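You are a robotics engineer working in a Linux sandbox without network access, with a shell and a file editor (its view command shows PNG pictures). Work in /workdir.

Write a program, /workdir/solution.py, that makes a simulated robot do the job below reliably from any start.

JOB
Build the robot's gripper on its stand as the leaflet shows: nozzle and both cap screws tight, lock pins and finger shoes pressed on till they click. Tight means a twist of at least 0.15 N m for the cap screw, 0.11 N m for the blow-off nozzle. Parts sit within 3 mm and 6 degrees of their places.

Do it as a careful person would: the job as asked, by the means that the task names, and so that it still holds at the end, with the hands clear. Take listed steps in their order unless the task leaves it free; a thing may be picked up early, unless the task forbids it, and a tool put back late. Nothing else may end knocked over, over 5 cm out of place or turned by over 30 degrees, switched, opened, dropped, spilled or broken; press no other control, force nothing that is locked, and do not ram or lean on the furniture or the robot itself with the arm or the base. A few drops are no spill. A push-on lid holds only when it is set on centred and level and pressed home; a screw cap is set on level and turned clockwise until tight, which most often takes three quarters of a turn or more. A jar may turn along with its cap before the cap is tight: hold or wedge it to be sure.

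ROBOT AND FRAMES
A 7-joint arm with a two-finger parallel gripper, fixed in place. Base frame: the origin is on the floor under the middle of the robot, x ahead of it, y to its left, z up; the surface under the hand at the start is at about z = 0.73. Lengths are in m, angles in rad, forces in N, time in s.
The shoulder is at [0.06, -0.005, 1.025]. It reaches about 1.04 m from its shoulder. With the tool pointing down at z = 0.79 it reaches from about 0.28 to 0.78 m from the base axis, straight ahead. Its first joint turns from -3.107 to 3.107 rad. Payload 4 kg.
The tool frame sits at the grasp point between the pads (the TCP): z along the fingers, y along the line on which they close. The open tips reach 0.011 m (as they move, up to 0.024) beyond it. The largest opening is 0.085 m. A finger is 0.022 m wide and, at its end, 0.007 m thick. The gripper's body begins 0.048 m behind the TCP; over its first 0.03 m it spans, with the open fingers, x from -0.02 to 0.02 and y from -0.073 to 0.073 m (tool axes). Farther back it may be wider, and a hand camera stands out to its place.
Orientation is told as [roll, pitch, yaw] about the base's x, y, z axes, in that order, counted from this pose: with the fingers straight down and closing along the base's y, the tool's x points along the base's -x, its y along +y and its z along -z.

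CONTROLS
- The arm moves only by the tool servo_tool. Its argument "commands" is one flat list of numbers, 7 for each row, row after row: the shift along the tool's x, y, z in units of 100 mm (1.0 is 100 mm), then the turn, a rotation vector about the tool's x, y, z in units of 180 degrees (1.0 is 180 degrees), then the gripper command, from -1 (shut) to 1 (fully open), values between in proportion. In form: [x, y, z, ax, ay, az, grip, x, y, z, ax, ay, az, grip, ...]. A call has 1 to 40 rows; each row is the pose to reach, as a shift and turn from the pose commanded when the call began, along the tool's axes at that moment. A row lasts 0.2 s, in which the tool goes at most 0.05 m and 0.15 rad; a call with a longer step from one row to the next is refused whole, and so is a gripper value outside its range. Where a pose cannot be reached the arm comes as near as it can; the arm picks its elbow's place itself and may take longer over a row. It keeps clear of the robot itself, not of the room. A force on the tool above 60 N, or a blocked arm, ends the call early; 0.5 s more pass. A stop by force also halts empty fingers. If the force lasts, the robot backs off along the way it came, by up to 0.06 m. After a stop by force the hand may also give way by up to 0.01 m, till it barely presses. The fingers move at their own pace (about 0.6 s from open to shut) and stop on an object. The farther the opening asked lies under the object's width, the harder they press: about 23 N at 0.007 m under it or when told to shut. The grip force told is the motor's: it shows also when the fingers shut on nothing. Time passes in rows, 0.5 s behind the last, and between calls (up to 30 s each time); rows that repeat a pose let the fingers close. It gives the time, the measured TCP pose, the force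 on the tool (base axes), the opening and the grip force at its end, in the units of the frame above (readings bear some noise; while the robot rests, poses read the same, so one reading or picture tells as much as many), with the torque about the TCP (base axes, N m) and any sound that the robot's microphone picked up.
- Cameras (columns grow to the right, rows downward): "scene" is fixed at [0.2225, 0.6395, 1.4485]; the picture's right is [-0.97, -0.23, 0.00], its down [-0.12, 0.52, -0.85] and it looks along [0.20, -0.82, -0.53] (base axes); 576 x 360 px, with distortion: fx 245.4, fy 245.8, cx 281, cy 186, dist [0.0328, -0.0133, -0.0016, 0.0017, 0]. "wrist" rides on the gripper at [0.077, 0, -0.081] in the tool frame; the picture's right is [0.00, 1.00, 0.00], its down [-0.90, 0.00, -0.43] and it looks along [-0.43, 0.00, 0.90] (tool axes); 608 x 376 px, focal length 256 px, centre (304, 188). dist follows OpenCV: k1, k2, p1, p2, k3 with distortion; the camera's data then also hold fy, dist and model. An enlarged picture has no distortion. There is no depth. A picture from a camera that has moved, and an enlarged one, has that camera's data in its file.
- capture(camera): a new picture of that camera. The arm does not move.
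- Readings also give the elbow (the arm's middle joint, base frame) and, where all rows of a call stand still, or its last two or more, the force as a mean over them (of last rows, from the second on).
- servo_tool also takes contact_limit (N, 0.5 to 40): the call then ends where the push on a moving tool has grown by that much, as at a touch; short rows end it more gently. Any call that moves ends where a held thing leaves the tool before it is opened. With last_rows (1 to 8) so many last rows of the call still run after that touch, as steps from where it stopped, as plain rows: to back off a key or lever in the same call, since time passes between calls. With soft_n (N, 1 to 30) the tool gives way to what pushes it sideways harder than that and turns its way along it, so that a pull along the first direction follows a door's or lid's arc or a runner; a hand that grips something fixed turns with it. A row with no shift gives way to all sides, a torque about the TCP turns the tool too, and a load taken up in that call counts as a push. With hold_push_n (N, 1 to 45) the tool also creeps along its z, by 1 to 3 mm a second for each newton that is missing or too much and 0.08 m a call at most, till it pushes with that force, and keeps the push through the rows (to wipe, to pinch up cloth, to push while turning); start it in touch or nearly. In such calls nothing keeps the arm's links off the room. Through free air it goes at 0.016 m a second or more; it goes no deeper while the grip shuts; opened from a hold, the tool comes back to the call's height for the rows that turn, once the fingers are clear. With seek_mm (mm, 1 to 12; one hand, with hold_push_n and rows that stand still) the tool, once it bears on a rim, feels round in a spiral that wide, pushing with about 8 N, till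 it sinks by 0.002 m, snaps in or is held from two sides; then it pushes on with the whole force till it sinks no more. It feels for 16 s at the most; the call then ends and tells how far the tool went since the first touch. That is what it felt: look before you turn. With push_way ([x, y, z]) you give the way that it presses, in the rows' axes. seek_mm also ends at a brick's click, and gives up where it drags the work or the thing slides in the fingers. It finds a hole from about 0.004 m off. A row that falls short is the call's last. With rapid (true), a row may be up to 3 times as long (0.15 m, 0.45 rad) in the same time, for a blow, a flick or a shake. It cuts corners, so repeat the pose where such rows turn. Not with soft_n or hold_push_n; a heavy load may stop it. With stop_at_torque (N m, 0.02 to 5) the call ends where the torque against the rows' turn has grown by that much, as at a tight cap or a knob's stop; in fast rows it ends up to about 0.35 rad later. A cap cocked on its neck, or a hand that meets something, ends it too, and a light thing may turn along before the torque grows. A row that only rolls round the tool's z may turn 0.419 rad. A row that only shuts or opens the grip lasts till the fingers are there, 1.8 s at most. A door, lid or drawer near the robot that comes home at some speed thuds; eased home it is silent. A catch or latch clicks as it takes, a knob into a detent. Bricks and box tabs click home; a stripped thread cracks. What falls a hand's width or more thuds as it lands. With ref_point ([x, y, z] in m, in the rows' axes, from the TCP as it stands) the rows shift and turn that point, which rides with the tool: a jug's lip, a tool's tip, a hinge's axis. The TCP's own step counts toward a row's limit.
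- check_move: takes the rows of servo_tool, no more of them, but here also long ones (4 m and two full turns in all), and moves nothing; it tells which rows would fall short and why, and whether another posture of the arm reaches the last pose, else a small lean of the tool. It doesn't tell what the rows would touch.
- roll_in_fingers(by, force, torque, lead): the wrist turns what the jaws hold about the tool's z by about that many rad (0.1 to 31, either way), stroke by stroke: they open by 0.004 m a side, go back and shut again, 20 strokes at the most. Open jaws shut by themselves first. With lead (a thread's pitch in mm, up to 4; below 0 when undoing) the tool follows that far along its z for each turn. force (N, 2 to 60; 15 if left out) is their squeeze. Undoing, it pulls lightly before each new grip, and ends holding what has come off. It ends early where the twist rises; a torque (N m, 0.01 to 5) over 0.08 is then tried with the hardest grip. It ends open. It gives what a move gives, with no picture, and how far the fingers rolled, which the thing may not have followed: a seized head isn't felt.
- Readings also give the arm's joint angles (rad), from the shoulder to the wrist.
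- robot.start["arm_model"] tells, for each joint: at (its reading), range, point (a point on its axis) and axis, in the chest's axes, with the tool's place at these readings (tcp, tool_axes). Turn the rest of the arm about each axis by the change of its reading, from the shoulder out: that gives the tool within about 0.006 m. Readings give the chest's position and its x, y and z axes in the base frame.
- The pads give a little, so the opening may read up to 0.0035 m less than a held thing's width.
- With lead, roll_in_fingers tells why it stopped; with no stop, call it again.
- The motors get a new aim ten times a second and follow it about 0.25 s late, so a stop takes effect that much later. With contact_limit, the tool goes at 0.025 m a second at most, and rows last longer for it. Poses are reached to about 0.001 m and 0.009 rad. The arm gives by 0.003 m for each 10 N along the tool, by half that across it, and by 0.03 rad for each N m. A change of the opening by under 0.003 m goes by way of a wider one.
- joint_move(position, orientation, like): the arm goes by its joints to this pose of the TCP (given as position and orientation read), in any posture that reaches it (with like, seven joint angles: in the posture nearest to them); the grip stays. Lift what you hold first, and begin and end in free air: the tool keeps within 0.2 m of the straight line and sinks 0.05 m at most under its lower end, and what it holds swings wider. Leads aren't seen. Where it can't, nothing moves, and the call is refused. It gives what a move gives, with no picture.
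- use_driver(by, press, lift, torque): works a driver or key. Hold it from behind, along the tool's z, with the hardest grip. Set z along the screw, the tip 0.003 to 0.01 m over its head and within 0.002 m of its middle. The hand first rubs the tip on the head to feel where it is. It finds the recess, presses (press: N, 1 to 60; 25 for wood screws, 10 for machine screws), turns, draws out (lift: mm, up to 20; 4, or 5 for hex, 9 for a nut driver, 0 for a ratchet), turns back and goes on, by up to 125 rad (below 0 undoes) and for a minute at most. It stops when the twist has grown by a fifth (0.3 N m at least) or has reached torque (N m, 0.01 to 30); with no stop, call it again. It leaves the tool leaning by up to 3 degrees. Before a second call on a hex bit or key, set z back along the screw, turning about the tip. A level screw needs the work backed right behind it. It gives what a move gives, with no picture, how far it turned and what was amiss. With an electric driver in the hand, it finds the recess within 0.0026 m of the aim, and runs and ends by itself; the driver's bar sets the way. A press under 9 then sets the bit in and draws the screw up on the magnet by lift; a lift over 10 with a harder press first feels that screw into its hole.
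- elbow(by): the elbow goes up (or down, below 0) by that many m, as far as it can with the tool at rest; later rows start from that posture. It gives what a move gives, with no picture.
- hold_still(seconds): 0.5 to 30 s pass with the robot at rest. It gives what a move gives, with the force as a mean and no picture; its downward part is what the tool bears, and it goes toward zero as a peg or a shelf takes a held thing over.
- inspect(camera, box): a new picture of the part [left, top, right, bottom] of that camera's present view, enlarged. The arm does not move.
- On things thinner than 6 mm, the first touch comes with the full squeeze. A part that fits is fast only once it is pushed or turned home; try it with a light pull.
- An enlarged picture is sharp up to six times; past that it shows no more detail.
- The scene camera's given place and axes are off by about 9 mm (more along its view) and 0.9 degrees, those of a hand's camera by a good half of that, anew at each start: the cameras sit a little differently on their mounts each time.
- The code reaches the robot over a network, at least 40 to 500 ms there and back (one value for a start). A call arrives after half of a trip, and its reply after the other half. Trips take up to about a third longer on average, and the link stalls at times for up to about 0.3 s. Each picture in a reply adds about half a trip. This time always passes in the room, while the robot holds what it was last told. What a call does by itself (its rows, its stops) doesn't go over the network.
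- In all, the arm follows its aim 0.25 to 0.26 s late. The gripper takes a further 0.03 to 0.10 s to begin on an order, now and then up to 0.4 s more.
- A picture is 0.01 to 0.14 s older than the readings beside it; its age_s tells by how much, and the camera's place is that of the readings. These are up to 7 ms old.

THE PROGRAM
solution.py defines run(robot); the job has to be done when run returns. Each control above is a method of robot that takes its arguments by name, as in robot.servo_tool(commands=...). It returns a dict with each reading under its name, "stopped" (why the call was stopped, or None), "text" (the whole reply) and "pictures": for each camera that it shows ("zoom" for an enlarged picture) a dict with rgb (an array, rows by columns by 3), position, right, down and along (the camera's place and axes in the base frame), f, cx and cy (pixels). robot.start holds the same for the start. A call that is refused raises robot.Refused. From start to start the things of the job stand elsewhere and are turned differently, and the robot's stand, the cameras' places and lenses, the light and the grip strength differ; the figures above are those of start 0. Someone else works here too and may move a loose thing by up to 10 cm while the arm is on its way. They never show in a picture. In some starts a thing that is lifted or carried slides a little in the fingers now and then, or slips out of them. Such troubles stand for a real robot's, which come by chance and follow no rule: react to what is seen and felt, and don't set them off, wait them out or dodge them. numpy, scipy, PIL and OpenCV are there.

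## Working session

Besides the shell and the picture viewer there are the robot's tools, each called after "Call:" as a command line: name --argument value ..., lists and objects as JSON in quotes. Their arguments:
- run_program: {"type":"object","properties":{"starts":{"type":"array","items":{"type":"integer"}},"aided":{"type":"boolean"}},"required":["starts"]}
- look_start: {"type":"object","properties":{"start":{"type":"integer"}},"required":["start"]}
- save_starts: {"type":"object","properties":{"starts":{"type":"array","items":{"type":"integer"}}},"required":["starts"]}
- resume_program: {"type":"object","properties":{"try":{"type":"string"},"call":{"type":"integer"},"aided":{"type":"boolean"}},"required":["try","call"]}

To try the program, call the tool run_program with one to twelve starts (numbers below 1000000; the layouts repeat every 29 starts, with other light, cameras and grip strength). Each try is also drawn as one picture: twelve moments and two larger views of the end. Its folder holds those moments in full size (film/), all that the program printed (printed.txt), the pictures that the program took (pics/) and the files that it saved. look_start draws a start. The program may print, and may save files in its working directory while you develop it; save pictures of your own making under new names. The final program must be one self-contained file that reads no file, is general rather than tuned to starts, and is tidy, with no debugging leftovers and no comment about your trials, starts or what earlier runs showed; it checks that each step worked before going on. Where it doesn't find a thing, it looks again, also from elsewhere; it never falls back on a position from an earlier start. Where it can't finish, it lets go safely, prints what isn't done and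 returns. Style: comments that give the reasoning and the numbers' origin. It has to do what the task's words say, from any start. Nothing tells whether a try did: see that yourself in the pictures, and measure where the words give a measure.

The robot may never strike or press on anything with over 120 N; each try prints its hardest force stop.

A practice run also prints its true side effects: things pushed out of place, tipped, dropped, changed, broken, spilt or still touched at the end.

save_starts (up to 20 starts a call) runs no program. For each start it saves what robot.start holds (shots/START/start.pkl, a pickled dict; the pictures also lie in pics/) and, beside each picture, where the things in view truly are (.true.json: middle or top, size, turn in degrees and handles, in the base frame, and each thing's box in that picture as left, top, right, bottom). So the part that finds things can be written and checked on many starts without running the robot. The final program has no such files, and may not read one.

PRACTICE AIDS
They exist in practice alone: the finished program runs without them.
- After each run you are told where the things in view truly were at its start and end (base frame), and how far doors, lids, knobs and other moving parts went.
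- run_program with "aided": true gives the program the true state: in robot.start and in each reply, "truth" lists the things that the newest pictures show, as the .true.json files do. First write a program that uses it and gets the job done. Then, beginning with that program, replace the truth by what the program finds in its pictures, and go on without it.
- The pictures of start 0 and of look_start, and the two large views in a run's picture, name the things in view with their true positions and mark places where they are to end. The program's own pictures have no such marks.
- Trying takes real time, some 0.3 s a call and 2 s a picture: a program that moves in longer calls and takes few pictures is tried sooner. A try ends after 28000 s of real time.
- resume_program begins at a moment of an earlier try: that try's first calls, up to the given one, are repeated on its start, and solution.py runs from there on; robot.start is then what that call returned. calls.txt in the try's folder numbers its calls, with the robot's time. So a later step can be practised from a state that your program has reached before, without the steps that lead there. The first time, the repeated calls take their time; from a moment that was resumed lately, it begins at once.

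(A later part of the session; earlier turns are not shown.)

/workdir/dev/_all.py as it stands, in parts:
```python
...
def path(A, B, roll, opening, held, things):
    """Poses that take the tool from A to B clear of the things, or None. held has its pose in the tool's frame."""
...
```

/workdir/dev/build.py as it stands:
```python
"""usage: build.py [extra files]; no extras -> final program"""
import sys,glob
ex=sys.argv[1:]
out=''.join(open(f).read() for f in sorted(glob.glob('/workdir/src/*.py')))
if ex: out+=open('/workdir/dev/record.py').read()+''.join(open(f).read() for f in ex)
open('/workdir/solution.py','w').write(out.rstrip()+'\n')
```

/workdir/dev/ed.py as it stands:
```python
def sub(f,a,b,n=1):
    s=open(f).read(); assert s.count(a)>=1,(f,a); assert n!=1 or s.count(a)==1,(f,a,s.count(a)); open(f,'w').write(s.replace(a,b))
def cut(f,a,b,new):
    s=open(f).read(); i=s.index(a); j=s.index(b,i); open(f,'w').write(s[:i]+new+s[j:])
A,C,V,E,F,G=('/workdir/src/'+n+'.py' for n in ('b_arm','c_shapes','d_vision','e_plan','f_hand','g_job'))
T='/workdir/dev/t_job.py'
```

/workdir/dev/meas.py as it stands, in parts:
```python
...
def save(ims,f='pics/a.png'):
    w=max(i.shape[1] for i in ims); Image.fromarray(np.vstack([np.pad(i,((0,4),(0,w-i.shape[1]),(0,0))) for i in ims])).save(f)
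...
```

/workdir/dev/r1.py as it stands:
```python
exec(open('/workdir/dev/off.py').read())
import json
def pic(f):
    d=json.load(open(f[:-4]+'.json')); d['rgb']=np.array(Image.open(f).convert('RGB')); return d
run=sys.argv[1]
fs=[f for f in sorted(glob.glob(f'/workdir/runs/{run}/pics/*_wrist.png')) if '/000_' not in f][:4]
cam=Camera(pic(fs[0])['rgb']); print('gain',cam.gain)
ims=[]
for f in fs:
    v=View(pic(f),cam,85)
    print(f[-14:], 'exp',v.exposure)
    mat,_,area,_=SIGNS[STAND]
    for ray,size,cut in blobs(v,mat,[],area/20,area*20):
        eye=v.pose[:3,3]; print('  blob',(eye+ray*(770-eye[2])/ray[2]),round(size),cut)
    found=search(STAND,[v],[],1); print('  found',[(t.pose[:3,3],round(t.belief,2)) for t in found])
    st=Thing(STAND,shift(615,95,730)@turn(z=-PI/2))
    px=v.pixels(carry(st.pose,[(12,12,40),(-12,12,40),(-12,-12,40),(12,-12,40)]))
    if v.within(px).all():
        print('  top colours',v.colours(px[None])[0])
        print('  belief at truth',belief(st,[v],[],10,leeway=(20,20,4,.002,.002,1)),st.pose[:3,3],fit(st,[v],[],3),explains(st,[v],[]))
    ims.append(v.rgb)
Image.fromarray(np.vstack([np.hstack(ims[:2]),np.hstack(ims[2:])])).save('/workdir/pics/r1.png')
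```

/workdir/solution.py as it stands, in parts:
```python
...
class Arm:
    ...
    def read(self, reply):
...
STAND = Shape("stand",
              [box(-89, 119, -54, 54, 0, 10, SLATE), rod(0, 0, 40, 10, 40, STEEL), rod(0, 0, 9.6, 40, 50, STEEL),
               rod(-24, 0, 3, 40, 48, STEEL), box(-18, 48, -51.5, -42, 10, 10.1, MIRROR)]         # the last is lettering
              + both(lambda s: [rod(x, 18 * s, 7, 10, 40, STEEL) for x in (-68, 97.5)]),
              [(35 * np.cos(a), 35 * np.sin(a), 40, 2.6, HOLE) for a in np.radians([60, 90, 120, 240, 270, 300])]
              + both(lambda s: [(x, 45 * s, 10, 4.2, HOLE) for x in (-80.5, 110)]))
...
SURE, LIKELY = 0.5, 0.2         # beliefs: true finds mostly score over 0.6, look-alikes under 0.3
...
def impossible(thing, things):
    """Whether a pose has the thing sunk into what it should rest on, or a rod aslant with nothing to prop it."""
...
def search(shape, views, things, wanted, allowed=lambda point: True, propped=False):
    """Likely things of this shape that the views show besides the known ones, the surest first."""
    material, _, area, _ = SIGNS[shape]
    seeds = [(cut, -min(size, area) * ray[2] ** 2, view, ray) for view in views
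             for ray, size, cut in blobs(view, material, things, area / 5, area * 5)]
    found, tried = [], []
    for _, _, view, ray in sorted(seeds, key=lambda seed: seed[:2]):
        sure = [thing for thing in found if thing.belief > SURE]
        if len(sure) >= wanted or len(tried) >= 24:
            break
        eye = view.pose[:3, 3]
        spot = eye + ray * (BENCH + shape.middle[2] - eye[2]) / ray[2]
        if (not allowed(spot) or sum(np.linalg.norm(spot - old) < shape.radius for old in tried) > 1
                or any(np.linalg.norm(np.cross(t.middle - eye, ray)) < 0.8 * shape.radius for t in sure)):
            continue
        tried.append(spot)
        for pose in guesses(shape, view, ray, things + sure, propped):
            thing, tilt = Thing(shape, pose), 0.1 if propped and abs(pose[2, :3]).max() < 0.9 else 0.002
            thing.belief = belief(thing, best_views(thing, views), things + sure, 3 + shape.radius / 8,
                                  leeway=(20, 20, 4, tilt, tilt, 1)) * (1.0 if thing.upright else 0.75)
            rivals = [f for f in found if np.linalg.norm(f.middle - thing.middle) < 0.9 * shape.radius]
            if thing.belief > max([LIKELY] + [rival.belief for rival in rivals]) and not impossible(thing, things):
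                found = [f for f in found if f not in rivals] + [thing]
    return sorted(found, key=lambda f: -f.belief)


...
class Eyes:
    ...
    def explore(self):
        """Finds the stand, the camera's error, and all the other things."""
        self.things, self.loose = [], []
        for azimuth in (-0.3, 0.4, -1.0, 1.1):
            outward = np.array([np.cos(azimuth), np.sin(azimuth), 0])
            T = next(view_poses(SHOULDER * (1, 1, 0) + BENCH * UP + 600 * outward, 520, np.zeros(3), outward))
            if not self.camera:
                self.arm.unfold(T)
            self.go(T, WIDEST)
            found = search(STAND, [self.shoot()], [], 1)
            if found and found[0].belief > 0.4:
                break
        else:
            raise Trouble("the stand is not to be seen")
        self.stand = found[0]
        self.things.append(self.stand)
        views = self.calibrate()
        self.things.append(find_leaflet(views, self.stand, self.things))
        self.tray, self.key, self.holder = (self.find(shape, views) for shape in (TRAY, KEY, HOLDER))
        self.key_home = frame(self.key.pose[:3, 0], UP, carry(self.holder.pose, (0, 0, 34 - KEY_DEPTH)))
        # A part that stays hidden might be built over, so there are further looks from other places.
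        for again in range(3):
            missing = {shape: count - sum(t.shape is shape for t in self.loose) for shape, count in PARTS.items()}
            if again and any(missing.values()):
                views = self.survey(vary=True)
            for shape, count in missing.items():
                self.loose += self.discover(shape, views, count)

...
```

View /workdir/pics/r1.png

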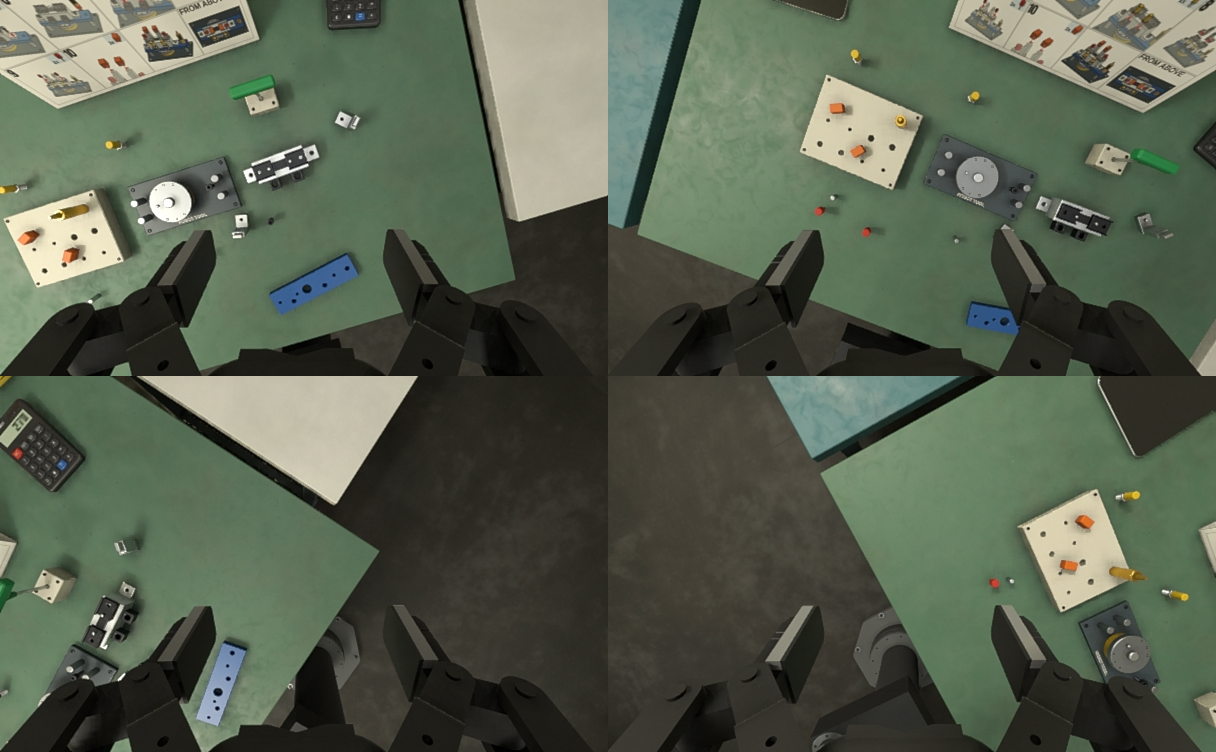

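View /workdir/runs/032_start231/film.png

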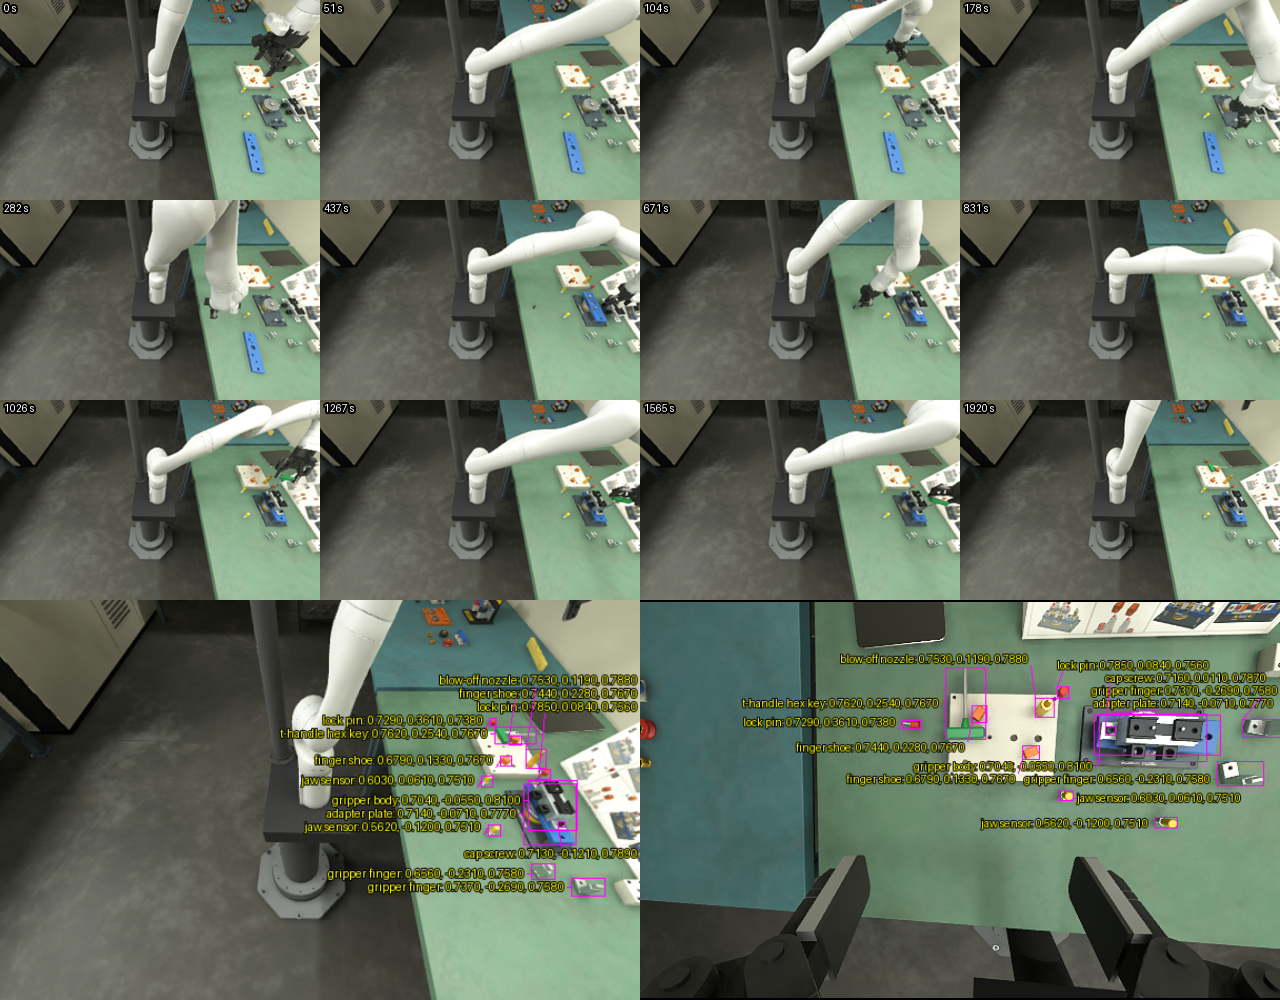

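```bash
cd /workdir && cat src/e_plan.py; ls runs/032_start231/pics | grep png | tail -45 | tr '\n' ' '
```

```text
# ---------------------------------------------------------------- planning

HOVER = 45.0        # the empty hand comes to a grip straight along its fingers from this far
LEANS = np.radians([0] + [s * a for a in (8, 15, 22, 30, 38, 45, 52, 58, 65, 72, 90, 118, 135, 152) for s in (1, -1)])
# Per part: the middle of the faces to grip, how far the tips go past it, how far the pads may
# sit to one side, and the part's width along its y and, if it can be gripped so, along its x.
HOLDS = {PLATE: ((15.5, 0, 8.5), 5.5, 28, [54]), BODY: ((0, 0, 33), 5.5, 14, [44]),
         FINGER: ((-13, 0, 34), 8, 7, [24, 12]), SHOE: ((0, 0, 11), 6, 7, [24, 16]),
         KEY: ((0, 0, 114), 18, 7, [18, 72]), DOWEL: ((0, 0, 21), 7, 7, [10]), SCREW: ((0, 0, 22), 7, 7, [13]),
         NOZZLE: ((0, 0, 54), 9, 7, [20]), SENSOR: ((0, 0, 34), 7, 7, [14]), PIN: ((0, 0, 28), 5, 7, [16])}


def clearance(mover, things, enough=30.0):
    """The least distance from a moving thing to the bench and to the things, up to enough."""
    least = min(enough, carry(mover.pose, mover.shape.corners)[:, 2].min() - BENCH)
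    rough = mover.distance(np.reshape([t.middle for t in things], (-1, 3))) - [t.shape.radius for t in things]
    for index in np.argsort(rough):
        thing = things[index]
        for a, b, points in ((mover, thing, thing.shape.skin), (thing, mover, mover.shape.corners)):
            if rough[index] < least and least > 0:
                least = a.shape.nearest(carry(inv(a.pose) @ b.pose, points), least)
    return least


class Grips:
    """Ways to hold a shape round a centre: the tool's poses in the shape's frame, the widths and the costs."""

    def __init__(self, centre, poses, width, cost):
        self.centre, self.poses, self.width, self.cost = (np.array(x) for x in (centre, poses, width, cost))
        self.straight, self.steep = self.poses[:, 2, 2] < -0.999, self.poses[:, 2, 2] < -0.85       # up to 30 degrees
        self.centred = self.straight & (abs(self.poses[:, :2, 3] - self.centre[:2]).max(1) < 0.1)
        self.corners = np.array([carry(pose, hand_shape(width, width + 6).corners)
                                 for pose, width in zip(self.poses, self.width)], np.float32)


@functools.lru_cache(None)
def usual_grips(shape):
    centre, depth, play, widths = HOLDS[shape]
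    shallowest = -2 if shape in (KEY, SHOE, FINGER) else 2      # light parts with flat faces need little of the pads
    ways = [(0, widths[0])] if shape.spins else [(k * PI / 2 + half, width) for k, width in enumerate(widths)
                                                 for half in (0, PI)]
    return Grips(centre, *zip(*[
        (shift(*centre) @ turn(z=yaw) @ turn(y=lean + PI) @ shift(aside * play, 0, depth + deeper - tip_reach(width)),
         width, 0.3 * (lean != 0) + 0.5 * abs(aside) + 0.2 * abs(deeper) + 0.2 * (width != widths[0]))
        for yaw, width in ways for lean in LEANS for aside in (0, 0.55, -0.55, 1, -1)
        for deeper in (0, -1.5, -3, -5, -8, -11, -14, -17, 3) if depth + deeper >= shallowest]))


def room_to_grip(tool, width, opening, things):
    """The least room, up to 4 mm, that the hand has as it comes to a grip and shuts."""
    room = 4.0
    for back in (0, 14, 30, HOVER):
        if room > 0:
            room = clearance(Thing(hand_shape(width, opening), tool @ shift(z=-back)), things, room)
    return room


class Station:
    """A pose at which a part can rest, with the cost of each way to hold it there.

    depth is how far the part slides in to get there. The costs leave out the things round about
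    till confirm has looked at them.
    """

    def __init__(self, shape, pose, depth, things, allowed=True, spins=None, grips=None):
        self.shape, self.pose, self.depth, self.things = shape, pose, depth, things
        self.grips = grips or usual_grips(shape)
        spins = spins or (24 if shape.spins else 2 if shape is SHOE else 1)         # turns that change nothing
        self.poses = np.array([pose @ turn(z=2 * PI * k / spins) for k in range(spins)])
        self.way = pose[:3, 2] if pose[2, 2] > 0.6 else UP                          # the way out
        tools = self.poses[:, None] @ self.grips.poses
        lowest = np.array([(self.grips.corners @ P[2, :3].astype(np.float32)).min(1) + P[2, 3] for P in self.poses])
        tilt, roll = np.arccos(np.clip(-tools[..., 2, 2], -1, 1)), abs(tools[..., 2, 1])
        coming, leaving = tools @ shift(z=-HOVER), shift(*self.way * (depth + 20)) @ tools
        self.cost = (strain(tools) + strain(coming) + strain(leaving)) / 3 + tilt ** 2 + 4 * roll
        if shape is KEY and pose[2, 2] > 0.9 and not grips:                         # the handle must not hide the tip
            allowed = allowed & (abs(self.grips.poses @ Camera.MOUNT[:, 3])[:, 1] > 25)
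        self.cost[(lowest < BENCH + 0.5) | (tilt > 1.3) | (roll > 0.3) | np.logical_not(allowed)] = np.inf
        self.openings, self.unsettled = {}, np.ones(self.cost.shape, bool)

    def choice(self, grip):
        """The part's and the tool's pose, and the opening to come and go with."""
        spin = self.cost[:, grip].argmin()
        return self.poses[spin], self.poses[spin] @ self.grips.poses[grip], self.openings.get((spin, grip))

    def confirm(self, grip):
        """Settles the cost of a grip among the things; tells whether it was settled before."""
        width, settled = self.grips.width[grip], True
        while np.isfinite(self.cost[:, grip].min()) and self.choice(grip)[2] is None:
            settled, spin, (pose, tool, _) = False, self.cost[:, grip].argmin(), self.choice(grip)
            prices = [(np.inf, width)]
            proven = len(self.grips.cost) == 1
            if proven or clearance(Thing(hand_shape(width + 1, width + 12), tool), [Thing(self.shape, pose)]) > 0.2:
                # Wide open fingers forgive a poor aim, narrow ones fit into tight places.
                for opening, price in ((width + 12, 0.0), (width + 6, 0.4)):
                    if min(prices)[0] > 0.4:
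                        room = room_to_grip(tool, width, opening, self.things)
                        prices.append((price + 0.3 * (4 - room) if room >= 0.5 else np.inf, opening))
            price, self.openings[spin, grip] = min(prices)
            self.cost[spin, grip] += price
            self.unsettled[spin, grip] = False
            if len(self.openings) > 2500:           # so many blocked grips leave little hope for the others
                self.cost[self.unsettled] = np.inf
        return settled

    def suits(self, grip):
        self.confirm(grip)
        return bool(np.isfinite(self.cost[:, grip].min()))


def route(stations, goals=1):
    """The cheapest chain of (station, grip, next station) from the first station to one of the last goals, or None."""
    while goals:
        best = np.array([station.cost.min(0) for station in stations], np.float32)
        pairs = best[:, None] + (best + stations[0].grips.cost.astype(np.float32))
        length, before = dijkstra(pairs.min(2) + 4.0, indices=0, return_predecessors=True)     # 4 for each new grip
        hops, b = [], len(stations) - goals + length[-goals:].argmin()
        if not np.isfinite(length[b]):
            break
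        while b:
            hops.insert(0, (stations[before[b]], pairs[before[b], b].argmin(), stations[b]))
            b = before[b]
        if all([station.confirm(grip) for a, grip, b in hops for station in (a, b)]):
            return hops
    return None


def best_grip(station):
    """The cheapest grip at a station."""
    hops = route([station, station])
    if not hops:
        raise Trouble(f"the fingers do not get to the {station.shape.name}")
    return hops[0][1]


def free_spots(shape, stand, things):
    """The two roomiest and handiest places on the bench before the stand."""
    spots = carry(stand.pose, np.mgrid[-300:381:40, -230:-100:40, 0:1].reshape(3, -1).T)
    radius = np.hypot(*(shape.high.max(0) - shape.middle)[:2])
    room = np.min([t.distance(spots + 10 * UP) for t in things], axis=0) - radius
    price = np.maximum(90 - room, 0) + abs(np.linalg.norm((spots - SHOULDER)[:, :2], axis=1) - 500) / 4
    spots = [spots[k] for k in np.argsort(price) if room[k] > 15]
    return spots[:1] + [spot for spot in spots if np.linalg.norm(spot - spots[0]) > 150][:1]


def on_the_bench(shape, rest, spots, things, **options):
    """Stations at these spots for a shape that rests like this, turned all ways."""
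    rest = at_rest(shape, rest @ shift(*-shape.middle))
    return [Station(shape, shift(*spot) @ turn(z=yaw) @ rest, 0, things, **options)
            for spot in spots for yaw in np.arange(0, 2 * PI, PI / 4)]


def parking(shape, site, things, **options):
    """Stations at which to set a part down for a while: the key's holder, the tray's holes, else the bench."""
    if shape.name not in TRAY_HOLES or shape is DOWEL:          # a dowel mirrors the tray, and is hard to see there
        return on_the_bench(shape, np.eye(4), free_spots(shape, site.stand, things), things, **options)
    holes, _, depth = TRAY_HOLES[shape.name]
    tops = [top for top in (site.tray.pose @ shift(x, y, 28) for x, y in holes)
            if clearance(Thing(shape, top), [t for t in things if t is not site.tray]) > 3]
    if shape is not KEY:                # a part that is 6 mm in its hole slides down the rest by itself
        return [Station(shape, top @ shift(z=-6), 6, things, **options) for top in tops]
    stations = []
    for pose, depth, price in [(site.key_home, KEY_DEPTH, 0), *((top @ shift(z=-depth), depth, 5) for top in tops[:1])]:
        for k in range(8):
            stations.append(Station(KEY, pose @ turn(z=k * PI / 4), depth, things, **options))
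            stations[-1].cost += price + (k > 0)        # it should end as it stood at first
    return stations


def resting(part, things):
    """The station at which a part rests now; its depth is how far the part must rise to come free."""
    way = part.pose[:3, 2] if part.pose[2, 2] > 0.6 else UP
    depth = next((d for d in range(0, 46, 3)
                  if clearance(Thing(part.shape, shift(*way * (d + 2)) @ part.pose), things, 1) >= 1), 45)
    return Station(part.shape, part.pose, depth, things)


def plan(start, goal, site):
    """The hops from start to goal, by way of parking places if need be. With no goal, any of these will do."""
    hops = route([start, goal]) if goal else None
    if not hops:
        upright = parking(start.shape, site, start.things)
        goals = [goal] if goal else upright
        hops = route([start, *upright * bool(goal), *goals], len(goals))
    if not hops:
        spots = free_spots(start.shape, site.stand, start.things)[:1]
        rests = [LYING_KEY, inv(LYING_KEY)] if start.shape is KEY else SIGNS[start.shape][3]
        lying = [station for rest in rests if abs(rest[2, 2]) < 0.3
                 for station in on_the_bench(start.shape, rest, spots, start.things)]
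        hops = route([start, *lying, *upright * bool(goal), *goals], len(goals))
    return hops


def cheapest(judge, centre, spread, random):
    """Draws numbers at random and varies the best; gives the cheapest result that has some margin, or None.

    judge(numbers, a cost to beat) gives the cost and the result, whose first item is its margin in mm.
    """
    results, spread = [], np.array(spread)
    draws = centre + spread * random.uniform(-1, 1, (2000, len(spread)))
    for cost, numbers in sorted(((judge(n, 20)[0], n) for n in draws), key=lambda draw: draw[0])[:8]:
        for share in np.geomspace(0.2, 0.01, 160):
            trial = numbers + share * spread * random.normal(size=len(spread)) * (random.random(len(spread)) < 0.5)
            cost, numbers = min((cost, numbers), (judge(trial, cost)[0], trial), key=lambda draw: draw[0])
        results.append(judge(numbers, np.inf))
    results = sorted((result for result in results if result[1] and result[1][0] > 0.3), key=lambda result: result[0])
    return results[0][1][1:] if results else None


def pinch(part, things, random):
    """For a part that no usual grip gets at: a station with any grip that lifts it, or None.

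    The grip may use a pad's corner alone, or come askew, for the shutting fingers turn a loose part square.
    """
    shape = part.shape
    skin = shape.surface(max(0.7, shape.radius / 40))

    def under_pads(tips, border):
        local = carry(inv(tips), skin)
        inside = np.minimum(11 - abs(local[:, 0]), -local[:, 2])
        return local[inside > -border], inside[inside > -border]

    def judge(numbers, to_beat):
        yaw, lean, roll, x, z, play = numbers
        tips = inv(part.pose) @ shift(*part.middle) @ turn(z=yaw) @ turn(y=PI + lean) @ turn(x=roll) @ shift(x, 0, z)
        across = tips[:3, 1]
        normal = unit(across * ((1, 1, 0) if shape.spins else abs(across) == abs(across).max()))
        askew, points = angle_between(across, normal), under_pads(tips, 1)[0]
        by_its_ends = shape.spins and abs(across[2]) > 0.7          # a rod is apt to spring out of such a grip
        if askew > 0.65 or abs(roll) > 0.3 or by_its_ends or not len(points):
            return np.inf, None
        low, high = points.min(0), points.max(0)
        centre, opening = carry(tips, (low + high) / 2), round(high[1] - low[1] + 2 * play)
        tips = tips @ shift(y=(low[1] + high[1]) / 2)
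        square = pivot(centre, unit(np.cross(across, normal)) * askew) @ tips
        points, inside = under_pads(square, 0)
        if not len(points) or max(opening, np.ptp(points[:, 1])) > WIDEST:
            return np.inf, None
        y = points[:, 1]
        width, ends = round(np.ptp(y)), (y > y.max() - 0.1, y < y.min() + 0.1)
        grip = square @ shift(0, (y.max() + y.min()) / 2, -tip_reach(width))
        tool = part.pose @ tips @ shift(z=-tip_reach(width))
        # Each margin guards against an aim that is off by a millimetre or so.
        margins = [min(inside[end].max() for end in ends) - 2.5, play - 1]
        lever = np.linalg.norm((carry(part.pose, centre) - part.middle)[:2])
        cost = (strain(np.array([tool, tool @ shift(z=-HOVER), shift(z=HOVER) @ tool])).mean() + 0.3 * lean ** 2
                + 2 * askew + lever / 40 + 3 * np.exp(-np.array(margins)).sum())
        if cost >= to_beat or clearance(Thing(hand_shape(opening, opening), tool), [part]) < 1:
            return np.inf, None
        margins.append(room_to_grip(tool, width, opening, things))
        return cost + 3 * np.exp(-margins[-1]), (min(margins), tool, grip, centre, width, opening)

    spread = PI, 1.2, 0.3, 11 + shape.radius / 3, shape.radius / 2 + 6, 2.5
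    found = cheapest(judge, (0, 0, 0, 0, 0, 3.5), spread, random)
    if not found:
        return None
    tool, grip, centre, width, opening = found
    station = Station(shape, tool @ inv(grip), resting(part, things).depth, things, spins=1,
                      grips=Grips(centre, [grip], [width], [0.0]))
    station.cost[:], station.openings, station.way = 0.0, {(0, 0): opening}, UP
    return station


def rescue(part, things, goal, site):
    """The hop that takes a part from a tight or far place to a free one, resting as it does now; or None."""
    start, spots = pinch(part, things, site.random), free_spots(part.shape, site.stand, things)
    for pose in (part.pose, start.pose) if start else ():
        ends = on_the_bench(part.shape, shift(*-pose[:3, 3]) @ pose, spots, things, spins=1, grips=start.grips)
        ends = sorted((end for end in ends if end.suits(0)), key=lambda end: end.cost.min())
        if ends:
            handy = (end for end in ends if plan(Station(part.shape, end.pose, 0, things), goal, site))
            return [(start, 0, next(handy, ends[0]))]
    return None


def sweep(part, things, random):
    """A level stroke of one finger that pushes a part towards free space: the tool's two poses and the opening, or None.

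    A rod that stands on its head is pushed at its top, which lays it down.
    """
    height = part.skin()[:, 2].max() - 7 if part.on_its_head else part.skin()[:, 2].min() + 4

    def judge(numbers, to_beat):
        course, side, lean, aside, length, opening = numbers
        way, opening = turn(z=course)[:3, 0], int(np.clip(opening, 0, WIDEST))
        point = np.r_[(part.middle + aside * np.cross(UP, way))[:2], height + 11 * abs(np.sin(lean))]
        # The finger goes edge first, in which way it is thinnest.
        finger = shift(*point) @ turn(z=course + PI * (side > 0)) @ turn(y=PI + lean)
        tool = finger @ shift(0, -opening / 2 - 4, -tip_reach(opening))
        poses = [shift(*way * s) @ tool for s in np.linspace(-part.shape.radius - 14, length, 6)]
        # What the part lies on does not hem it in, so its room is measured a little above it.
        above_end = part.middle + way * (length + 11 + part.shape.radius) + 20 * UP
        hemmed = 25 - min(t.distance([above_end])[0] for t in things)
        cost = strain(np.array(poses)).mean() + lean ** 2 + (aside / 4) ** 2 + max(hemmed, 0) / 5 + abs(length) / 100
        if cost >= to_beat or length < -5:
            return np.inf, None
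        hand = hand_shape(opening, opening)
        rooms = np.array([clearance(Thing(hand, T), things, 4) for T in poses[1:]]
                         + [room_to_grip(poses[0], opening, opening, [part, *things])])
        return cost + np.logaddexp(0, 1 - rooms).sum(), (rooms.min(), poses[0], poses[-1], opening)

    return cheapest(judge, (0, 0, 0, 0, 15, 45), (PI, 1, 0.15, 5, 20, 40), random)


def path(A, B, roll, opening, held, things):
    """Poses that take the tool from A to B clear of the things, or None. held has its pose in the tool's frame."""
    movers = [Thing(hand_shape(round(opening), round(opening)), np.eye(4)), *([held] if held else [])]

    def room(T, enough):
        return min(clearance(Thing(m.shape, T @ m.pose), things, enough) for m in movers)

    def raised(T, height):
        lowest = min(carry(T @ m.pose, m.shape.corners)[:, 2].min() for m in movers)
        outward = unit((T[:3, 3] - SHOULDER) * (1, 1, 0))
        lift = UP * max(BENCH + height - lowest, 0)
        tries = (shift(*lift + outward * k * s) @ T for k in range(0, 200, 15) for s in (-1, 1))
        return next((U for U in tries if np.isfinite(joints_for(U, np.inf)).all()), T)

    best, chosen = -np.inf, None
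    ends = [(T, min(room(T, 20), 20)) for T in (A, B)]
    # A part that has not been seen yet is 85 mm tall at the most, so only short ways stay lower.
    for height in (0, 95, 140, 190, 240, 300)[gap(A, B)[0] > 70:]:
        up, over = raised(A, height), raised(B, height)
        over = over if np.isfinite(strain(over)) else B
        poses = (straight(A, up, 35) + [up]) * (gap(A, up)[0] > 1) + swing(up, over, roll)
        poses += swing(over, B) if gap(over, B)[0] > 1 else []
        worst = np.inf
        for T in [T for P, Q in zip([A] + poses, poses) for T in straight(P, Q, 18)]:
            # The arm cuts corners, so 20 mm are wanted, less only near ends that have less.
            wanted = min(20, *(have + 0.15 * gap(end, T)[0] - 2 for end, have in ends))
            worst = min(worst, room(T, wanted + 1) - wanted, room(T, 1.0) * 100)
            if worst < best:
                break
        if worst > best:
            best, chosen = worst, poses
        if best >= 0:
            break
    return chosen if best > -10 else None


def view_poses(point, distance, lean, up):
    """Tool poses from which the camera sees the point above the fingers, the nearest to the wish first.

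    lean is how far the line of sight goes sideways for each mm down; up is the way that the picture's top points.
    """
    outward = unit((point - SHOULDER) * (1, 1, 0))
    changes = itertools.product(np.arange(-0.5, 1.2, 0.1), np.arange(-0.9, 0.91, 0.3), (1, 0.85, 0.7, 1.3))
    for tilt, roll, share in sorted(changes, key=lambda c: abs(c[0]) + 0.5 * abs(c[1]) + 1.5 * abs(1 - c[2])):
        along = unit(np.tan(tilt) * outward + lean - UP)
        camera = frame(np.cross(along, up), along, point - along * max(distance * share, min(distance, 200)))
        T = camera @ turn(z=roll) @ turn(x=-0.15) @ inv(Camera.MOUNT)
        if strain(T) < 0.6:
            yield T

369_zoom.png 374_zoom.png 382_zoom.png 390_zoom.png 393_zoom.png 395_zoom.png 399_zoom.png 401_zoom.png 410_zoom.png 420_zoom.png 422_zoom.png 424_zoom.png 426_zoom.png 434_zoom.png 436_zoom.png 438_zoom.png 440_zoom.png 442_zoom.png 453_zoom.png 463_zoom.png 467_zoom.png 469_zoom.png 481_zoom.png 490_zoom.png 492_zoom.png 499_zoom.png 501_zoom.png 507_zoom.png 509_zoom.png 511_zoom.png 513_zoom.png 515_zoom.png 528_zoom.png 532_zoom.png 569_zoom.png 571_zoom.png 639_zoom.png 704_zoom.png 706_zoom.png 804_zoom.png 807_zoom.png 911_zoom.png 913_zoom.png 969_zoom.png 971_zoom.png 
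```

```bash
cd /workdir && grep -n "inspect\|capture" runs/032_start231/calls.txt | tail -22 | cut -d: -f2 | tr '\n' ';'; echo; tail -42 runs/032_start231/calls.txt | tr '\n' ';'; ls runs/032_start231/pics | grep png | sort -n | tail -16 | tr '\n' ' '
python3 - <<'E'
import glob,os
from PIL import Image,ImageDraw
fs=sorted(glob.glob('/workdir/runs/032_start231/pics/*.png'),key=lambda f:int(os.path.basename(f).split('_')[0]))[-12:]
W=Image.new('RGB',(1200,900))
for k,f in enumerate(fs):
    im=Image.open(f).convert('RGB'); im.thumbnail((300,300)); ImageDraw.Draw(im).text((3,3),os.path.basename(f),fill=(255,0,255)); W.paste(im,(k%4*300,k//4*300))
W.save('/workdir/pics/r2.png')
E
```

```text
448 796.4 s inspect;450 799.0 s inspect;456 815.1 s inspect;458 817.7 s inspect;460 820.7 s inspect;462 823.3 s inspect;464 826.1 s inspect;476 850.4 s inspect;480 858.5 s inspect;515 953.0 s inspect;517 957.7 s inspect;581 1153.4 s inspect;644 1288.4 s inspect;646 1294.2 s inspect;742 1481.5 s inspect;744 1486.8 s inspect;846 1669.0 s inspect;848 1674.2 s inspect;903 1766.1 s inspect;905 1771.2 s inspect;941 1837.7 s inspect;947 1848.8 s inspect;
933 1815.3 s servo_tool;934 1818.9 s servo_tool;935 1819.7 s servo_tool;936 1825.9 s servo_tool;937 1830.6 s servo_tool;938 1835.0 s servo_tool;939 1836.4 s servo_tool;940 1837.6 s servo_tool;941 1837.7 s inspect;942 1840.2 s servo_tool;943 1842.0 s servo_tool;944 1846.1 s servo_tool;945 1847.5 s servo_tool;946 1848.7 s servo_tool;947 1848.8 s inspect;948 1852.1 s servo_tool;949 1853.3 s servo_tool;950 1854.5 s servo_tool;951 1855.8 s servo_tool;952 1858.2 s servo_tool;953 1860.0 s servo_tool;954 1874.9 s servo_tool;955 1877.3 s servo_tool;956 1879.8 s servo_tool;957 1884.8 s servo_tool;958 1885.8 s servo_tool;959 1888.2 s servo_tool;960 1890.2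 s servo_tool;961 1892.7 s servo_tool;962 1894.5 s servo_tool;963 1896.9 s servo_tool;964 1898.6 s servo_tool;965 1901.0 s servo_tool;966 1902.8 s servo_tool;967 1905.2 s servo_tool;968 1907.0 s servo_tool;969 1909.4 s servo_tool;970 1911.1 s servo_tool;971 1913.5 s servo_tool;972 1915.3 s servo_tool;973 1917.7 s servo_tool;974 1919.9 s servo_tool;515_zoom.png 528_zoom.png 532_zoom.png 569_zoom.png 571_zoom.png 639_zoom.png 704_zoom.png 706_zoom.png 804_zoom.png 807_zoom.png 911_zoom.png 913_zoom.png 969_zoom.png 971_zoom.png 1008_zoom.png 1014_zoom.png 
```

View /workdir/pics/r2.png

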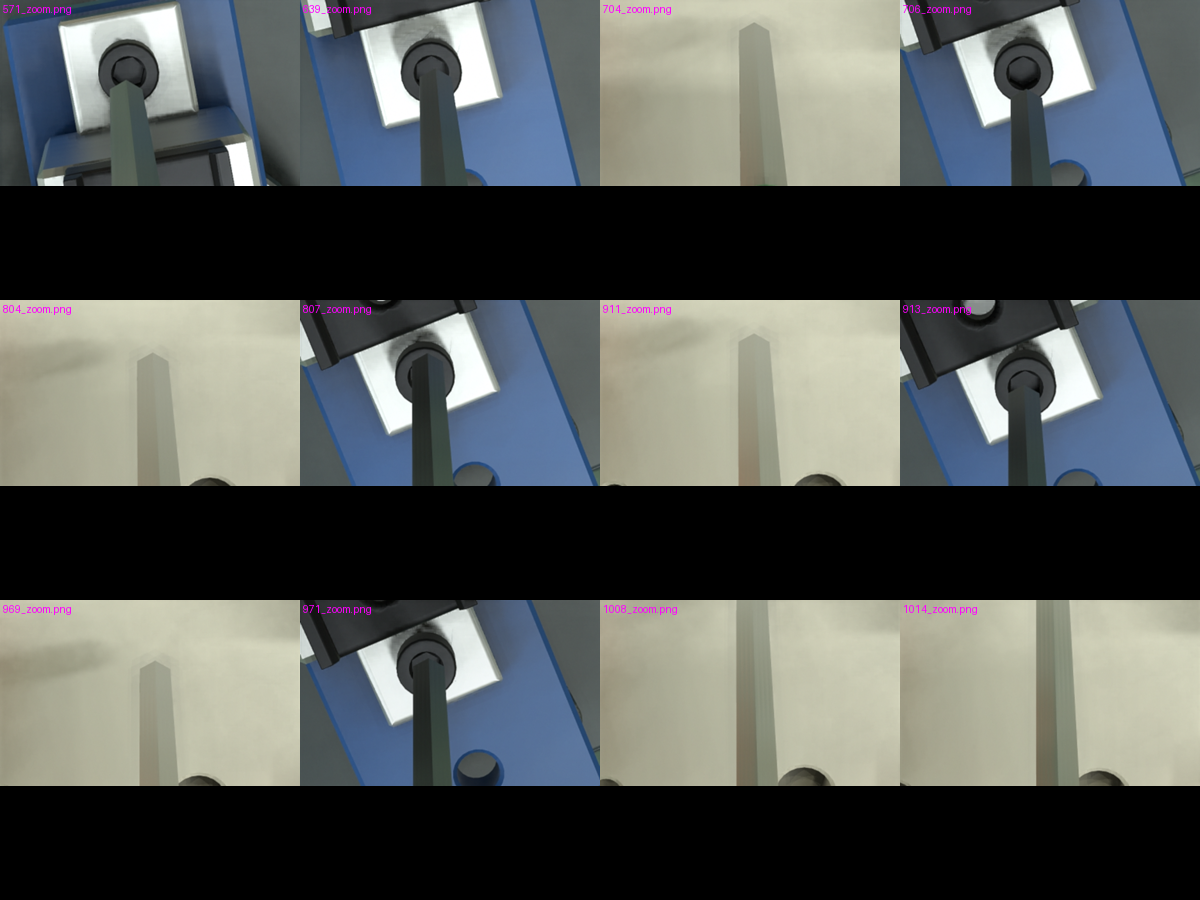

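```bash
cd /workdir && cat dev/t_job.py dev/o.py dev/e7.py; cat dev/record.py
```

```text
# ---- development only: trace of the job
import time, pickle, traceback, os
TS_ = {'plate': (15.5, 0, 7), 'body': (0, -10.5, 26), 'finger': (0, 0, 28), 'pin': (0, 0, 17.5), 'sensor': (0, 0, 21.5), 'dowel': (0, 0, 13),
       'screw': (0, 0, 13), 'nozzle': (0, 0, 41.5), 'shoe': (0, 0, 9.5), 'key': (0, 0, 62)}
SHAPES_ = {v.name: v for v in list(globals().values()) if isinstance(v, Shape)}
OPT = {}
class Pk(pickle.Pickler):
    def persistent_id(s, o):
        if isinstance(o, Shape): return o.name
        if isinstance(o, (View, Recorder)): return '-'
        if isinstance(o, type) and o in (Thing, Camera, Arm): return '*' + o.__name__
class Un(pickle.Unpickler):
    def persistent_load(s, n): return REC if n == '-' else globals()[n[1:]] if n[0] == '*' else SHAPES_[n]
def log(*a):
    TR.write(f"[{REC.n} {REC.t:.0f}s cpu{time.process_time():.0f}] " + ' '.join(str(np.round(x, 1)) if isinstance(x, (float, np.ndarray, np.floating)) else str(x) for x in a) + '\n'); TR.flush()
def vs_truth(t):
    k = t.shape.name.split()[-1]; c = [x for x in REC.truth if x['name'].split()[-1] == k]
    if k not in TS_ or not c: return ''
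    m = carry(t.pose, TS_[k]); x = min(c, key=lambda x: np.linalg.norm(np.array(x['centre']) * 1000 - m))
    dy = (np.degrees(heading(t.pose)) - x['yaw'] + 90) % 180 - 90
    return f"err {np.round(m - np.array(x['centre']) * 1000, 1)} " + ('' if t.shape.spins else f"dyaw {dy:.1f} ") + f"tilt {np.degrees(angle_between(t.pose[:3, 2], UP)):.0f}/{x['tilt']}"
def where(t): return carry(inv(JOB.stand.pose), t.middle).round(0) if hasattr(JOB, 'stand') else t.middle.round(0)
def wrap(owner, name, after, before=None):
    f = owner[name] if isinstance(owner, dict) else getattr(owner, name)
    def g(*a, **k):
        if before: before(*a, **k)
        r = f(*a, **k)
        if after: after(r, *a, **k)
        return r
    if isinstance(owner, dict): owner[name] = g
    else: setattr(owner, name, g)
def hops_text(h):
    return 'NONE' if not h else '>'.join(f"{np.degrees(angle_between(-a.choice(g)[1][:3, 2], UP)):.0f}/{np.degrees(angle_between(-b.choice(g)[1][:3, 2], UP)):.0f} w{a.grips.width[g]} o{a.choice(g)[2]}/{b.choice(g)[2]} c{a.cost[:, g].min():.1f}/{b.cost[:, g].min():.1f} at{(carry(inv(a.grips.poses[g]), a.grips.centre) - (0, 0, tip_reach(a.grips.width[g])))[::2].round()}" for a, g, b in h)
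def run(robot):
    global REC, TR, JOB
    REC, TR = Recorder(robot), open('trace.txt', 'w')
    np.set_printoptions(suppress=True)
    wrap(Eyes, 'measure', lambda r, s, t, *a, **k: log(' measure', t.shape.name, where(t), f'b{t.belief:.2f}', vs_truth(t)))
    wrap(Eyes, 'discover', lambda r, s, sh, v, w, *a: w and log(' discover', sh.name, *[f'{where(t)} b{t.belief:.2f}' for t in r]))
    wrap(globals(), 'find_leaflet', lambda r, *a: log(' leaflet', where(r), f'b{r.belief:.2f}', 'cam', JOB.camera.error[:3, 3], 'bias', JOB.arm.bias))
    wrap(globals(), 'plan', lambda r, *a: log(' plan', hops_text(r)))
    wrap(globals(), 'rescue', lambda r, *a: log(' rescue', hops_text(r)))
    wrap(globals(), 'sweep', lambda r, *a: log(' sweep', r and [carry(inv(JOB.stand.pose) @ P, (0, r[2] / 2 + 4, tip_reach(r[2]))).round(1) for P in r[:2]], r and r[2]))
    wrap(Hands, 'nudge', lambda r, s, p: log(' nudged'))
    wrap(globals(), 'path', lambda r, *a: r is None and log(' path NONE'))
    wrap(Hands, 'pick', lambda r, s, *a: log(' pick', r, 'width', s.arm.width))
    wrap(Hands, 'check_hold', lambda r, s: log(' hold', (s.held.pose - s.h0)[:3, 3], f'{np.degrees(gap(s.held.pose, s.h0)[1]):.1f}deg', vs_truth(Thing(s.held.shape, s.arm.pose @ s.held.pose))) if s.held else 0, lambda s: setattr(s, 'h0', s.held.pose))
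    wrap(Hands, 'lower', lambda r, s, st, g, *a, **k: log(' lowered', (s.arm.pose @ s.held.pose - st.choice(g)[0])[:3, 3], 'F', s.arm.force))
    wrap(Arm, 'press', lambda r, s, w, f, *a, **k: log(' press', f, r, 'z', (s.pose @ JOB.held.pose)[2, 3] - 730 if JOB.held else s.pose[2, 3] - 730, 'F', s.force))
    def trouble(s):
        log('!! TROUBLE', traceback.format_exc().split('\n')[-2]); OPT['n'] = OPT.get('n', 0) + 1
        if OPT['n'] >= OPT.get('troubles', 7): raise RuntimeError('too many troubles')
    wrap(Hands, 'free_hand', None, trouble)
    wrap(Hands, 'tap', lambda r, s, p, f: log(' tap', p.shape.name, f, 'rise', r, 'top', p.skin()[:, 2].max() - 730 + r))
    def key_truth():
        return [(np.round(np.array(x['centre']) * 1000, 1), x['tilt']) for x in REC.truth if x['name'].split()[-1] == 'key']
    wrap(Hands, 'sight_tip', lambda r, s: log(' tip', (s.held.pose - s.h0)[:3, 3], f'{np.degrees(gap(s.held.pose, s.h0)[1]):.1f}deg', vs_truth(Thing(KEY, s.arm.pose @ s.held.pose))), lambda s: setattr(s, 'h0', s.held.pose))
    wrap(Job, 'enter', lambda r, s, top, yaw, o: log(' entered' if r else ' NOT in', (s.arm.pose @ s.held.pose)[:3, 3] - top, 'F', s.arm.force, 'top', top[2] - 730))
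    wrap(Job, 'sight_screw', lambda r, s, sc, yaw: log(' screw', (sc.pose - s.h0)[:2, 3], vs_truth(sc)), lambda s, sc, yaw: setattr(s, 'h0', sc.pose))
    wrap(Job, 'feel_rim', lambda r, s, top, yaw: log(' rim', r[2] - 730, 'was', top[2] - 730))
    wrap(Job, 'key_range', lambda r, s, p: log(' range', np.degrees(r[0] - r[1])))
    wrap(Job, 'review', lambda r, s: log(' review', *[(carry(inv(s.stand.pose), s.parts['plate'].pose[:3, 3])[:2].round(1), round(np.degrees(heading(inv(s.stand.pose) @ s.parts['plate'].pose)), 1))]))
    wrap(Job, 'sits', lambda r, s, p: log(' sits', p.shape.name, r))
    wrap(Job, 'drive', lambda r, s, *a: log(' driven'))
    def stroke(r, s, poses, *a, **k):
        if 'stop_at_torque' in k: log('  stroke', k['stop_at_torque'], len(poses), 'yaw', np.degrees(heading(s.pose @ JOB.held.pose)), 'tq', np.round(REC.last['wrist_torque'], 2).tolist(), 'F', s.force)
        if k.get('contact_limit') == 4 and JOB.held and not r: log('  poke', carry(inv(JOB.stand.pose), JOB.key_tip()))
        if REC.t > OPT.get('cap', 2700): raise RuntimeError('time cap')
    wrap(Arm, 'follow', stroke)
    if OPT.get('loose'):
        Job.tighten_screws = Job.tighten_nozzle = Job.put_back = lambda s: None
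    REC.log = log
    JOB = job = Job(REC) if not OPT.get('state') else Job.__new__(Job)
    first = 0
    if OPT.get('state'):
        first, job.__dict__ = Un(open(OPT['state'], 'rb')).load(); job.lens = job.lens or dict(rgb=np.zeros((376, 608, 3)), f=256.5, cx=304, cy=188)
    def keep(k):
        d = dict(job.__dict__); d.pop('work'); d.pop('review', 0); d.pop('h0', 0); d['lens'] = dict(job.lens, rgb=np.zeros((376, 608, 0)))
        Pk(open(f'state{k:02d}_{REC.n}.pkl', 'wb')).dump((k, d))
    steps = job.work()
    def traced(k, what, action):
        def go():
            try:
                if hasattr(job, 'stand') and not job.held: keep(k)
            except Exception as e: log('keep failed', e)
            log('==', k, what); action()
        return what, go
    job.work = lambda: [traced(k, *s) for k, s in enumerate(steps) if first <= k <= OPT.get('last', 99)]
    try:
        job.build()
    except Exception:
        log(traceback.format_exc()); print(traceback.format_exc()[-400:])
    log('end'); print(f'{REC.n} calls, cpu {time.process_time():.0f}')
OPT.update(cap=3200,troubles=9)
"""compact key stage summary"""
import re,sys,numpy as np
def vec(s): return np.array([float(x) for x in s.split()])
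for run in sys.argv[1:]:
    print('---',run); o=''; pokes=[]; inside=False
    for l in open(f'/workdir/runs/{run}/trace.txt',errors='ignore'):
        m=re.match(r'\[(\d+) (\d+)s cpu\d+\]\s+(.*)',l)
        if not m: continue
        n,t,x=m.groups()
        if x.startswith('=='): inside=x.split()[1]=='8'
        if not inside: continue
        if x.startswith('poke'): pokes.append(vec(re.search(r'\[(.*)\]',x)[1]))
        elif x.startswith('entered'):
            p=pokes[-1] if pokes else np.zeros(3); f=pokes[0]-p if pokes else p
            o+=f' {len(pokes)}({p[0]:.1f},{p[1]:.1f}'+(f'|{f[0]:.1f},{f[1]:.1f})' if len(pokes)>1 else ')'); pokes=[]
        elif x.startswith('NOT in'): o+=f' NOT{len(pokes)}({pokes[0][0]:.1f},{pokes[0][1]:.1f},z{pokes[0][2]:.0f})' if pokes else ' NOT0'; pokes=[]
        elif x.startswith('plan') or x.startswith('rescue'): o+=f'\n [{n}] '+re.sub(r' c[0-9./]*| o\d+/\d+','',x)
        elif x.startswith('tip ') or x.startswith('screw '): o+=f'\n [{n}] '+re.sub(r'\s+',' ',x)
        elif x.startswith('range'): o+=' '+x
        elif x.startswith('!!'): o+='\n '+x.split('Trouble:')[-1]
        elif x.startswith('driven'): o+=' DRIVEN'
    print(o)


# ---- development only: log every call for offline replay
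KNOWN_ = {'', 'chest axes', 'position', 'mean force', 'chest position', 'contact_force', 'gripper_width', 'joint angles', "joints allow a turn about the tool's z of", 'grip_force', 'elbow', 'orientation', 'time', 'wrist_torque'}
class Recorder:
    def __init__(s, robot):
        import pickle
        s.p = pickle; s.r = robot; s.start = robot.start; s.Refused = robot.Refused; s.f = open('log.pkl', 'wb'); s.n = 0; s.t = 0; s.truth = []; s.log = None
        s.note('start', {}, robot.start)
    def note(s, name, kw, r):
        q = dict(r); q['pictures'] = {c: {k: v for k, v in p.items() if k != 'rgb'} for c, p in r.get('pictures', {}).items()}
        s.p.dump((name, kw, q), s.f); s.f.flush(); s.last = r; s.t = r.get('time', s.t)
        if q['pictures']: s.truth = r.get('truth', [])
        odd = [l for l in r.get('text', '').split('\n') if name not in ('inspect', 'capture') and l.split(':')[0] not in KNOWN_]
        if s.log and name != 'elbow' and (odd or 'refused' in r or name in ('use_driver', 'roll_in_fingers') or 'seek_mm' in kw):
            s.log('   .', name, {k: v for k, v in kw.items() if k not in ('commands', 'push_way')}, '|', ' | '.join(odd), r.get('refused', ''))
    def __getattr__(s, name):
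        def call(**kw):
            s.n += 1
            try: r = getattr(s.r, name)(**kw)
            except s.Refused as e:
                s.note(name, kw, {'refused': str(e)}); raise
            s.note(name, kw, r); return r
        return call
```

```bash
cd /workdir && cp solution.py dev/final_032.py && cp -r src dev/src_032 && python3 - <<'E'
exec(open('/workdir/dev/ed.py').read())
sub(V,"""            if thing.belief > max([LIKELY] + [rival.belief for rival in rivals]) and not impossible(thing, things):
                found = [f for f in found if f not in rivals] + [thing]
""","""            if thing.belief > max([LIKELY] + [rival.belief for rival in rivals]):
                # Heights cannot be trusted before the camera is calibrated on the stand.
                if shape is STAND or not impossible(thing, things):
                    found = [f for f in found if f not in rivals] + [thing]
""")
sub(F,"""        for azimuth in (-0.3, 0.4, -1.0, 1.1):
""","""        aside = self.random.uniform(-0.35, 0.35) if self.camera else 0.0        # a second search looks from elsewhere
        for azimuth in np.array([-0.3, 0.4, -1.0, 1.1]) + aside:
""")
E
python3 dev/r1.py 032_start207 | grep found
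echo "OPT.update(cap=3200,troubles=9,last=9)" > dev/o.py; python3 dev/build.py dev/t_job.py dev/o.py
```

```text
  found [(array([609.77,  95.67, 725.25]), 0.75)]
  found [(array([608.57,  97.76, 722.95]), 0.77)]
  found []
  found []
```

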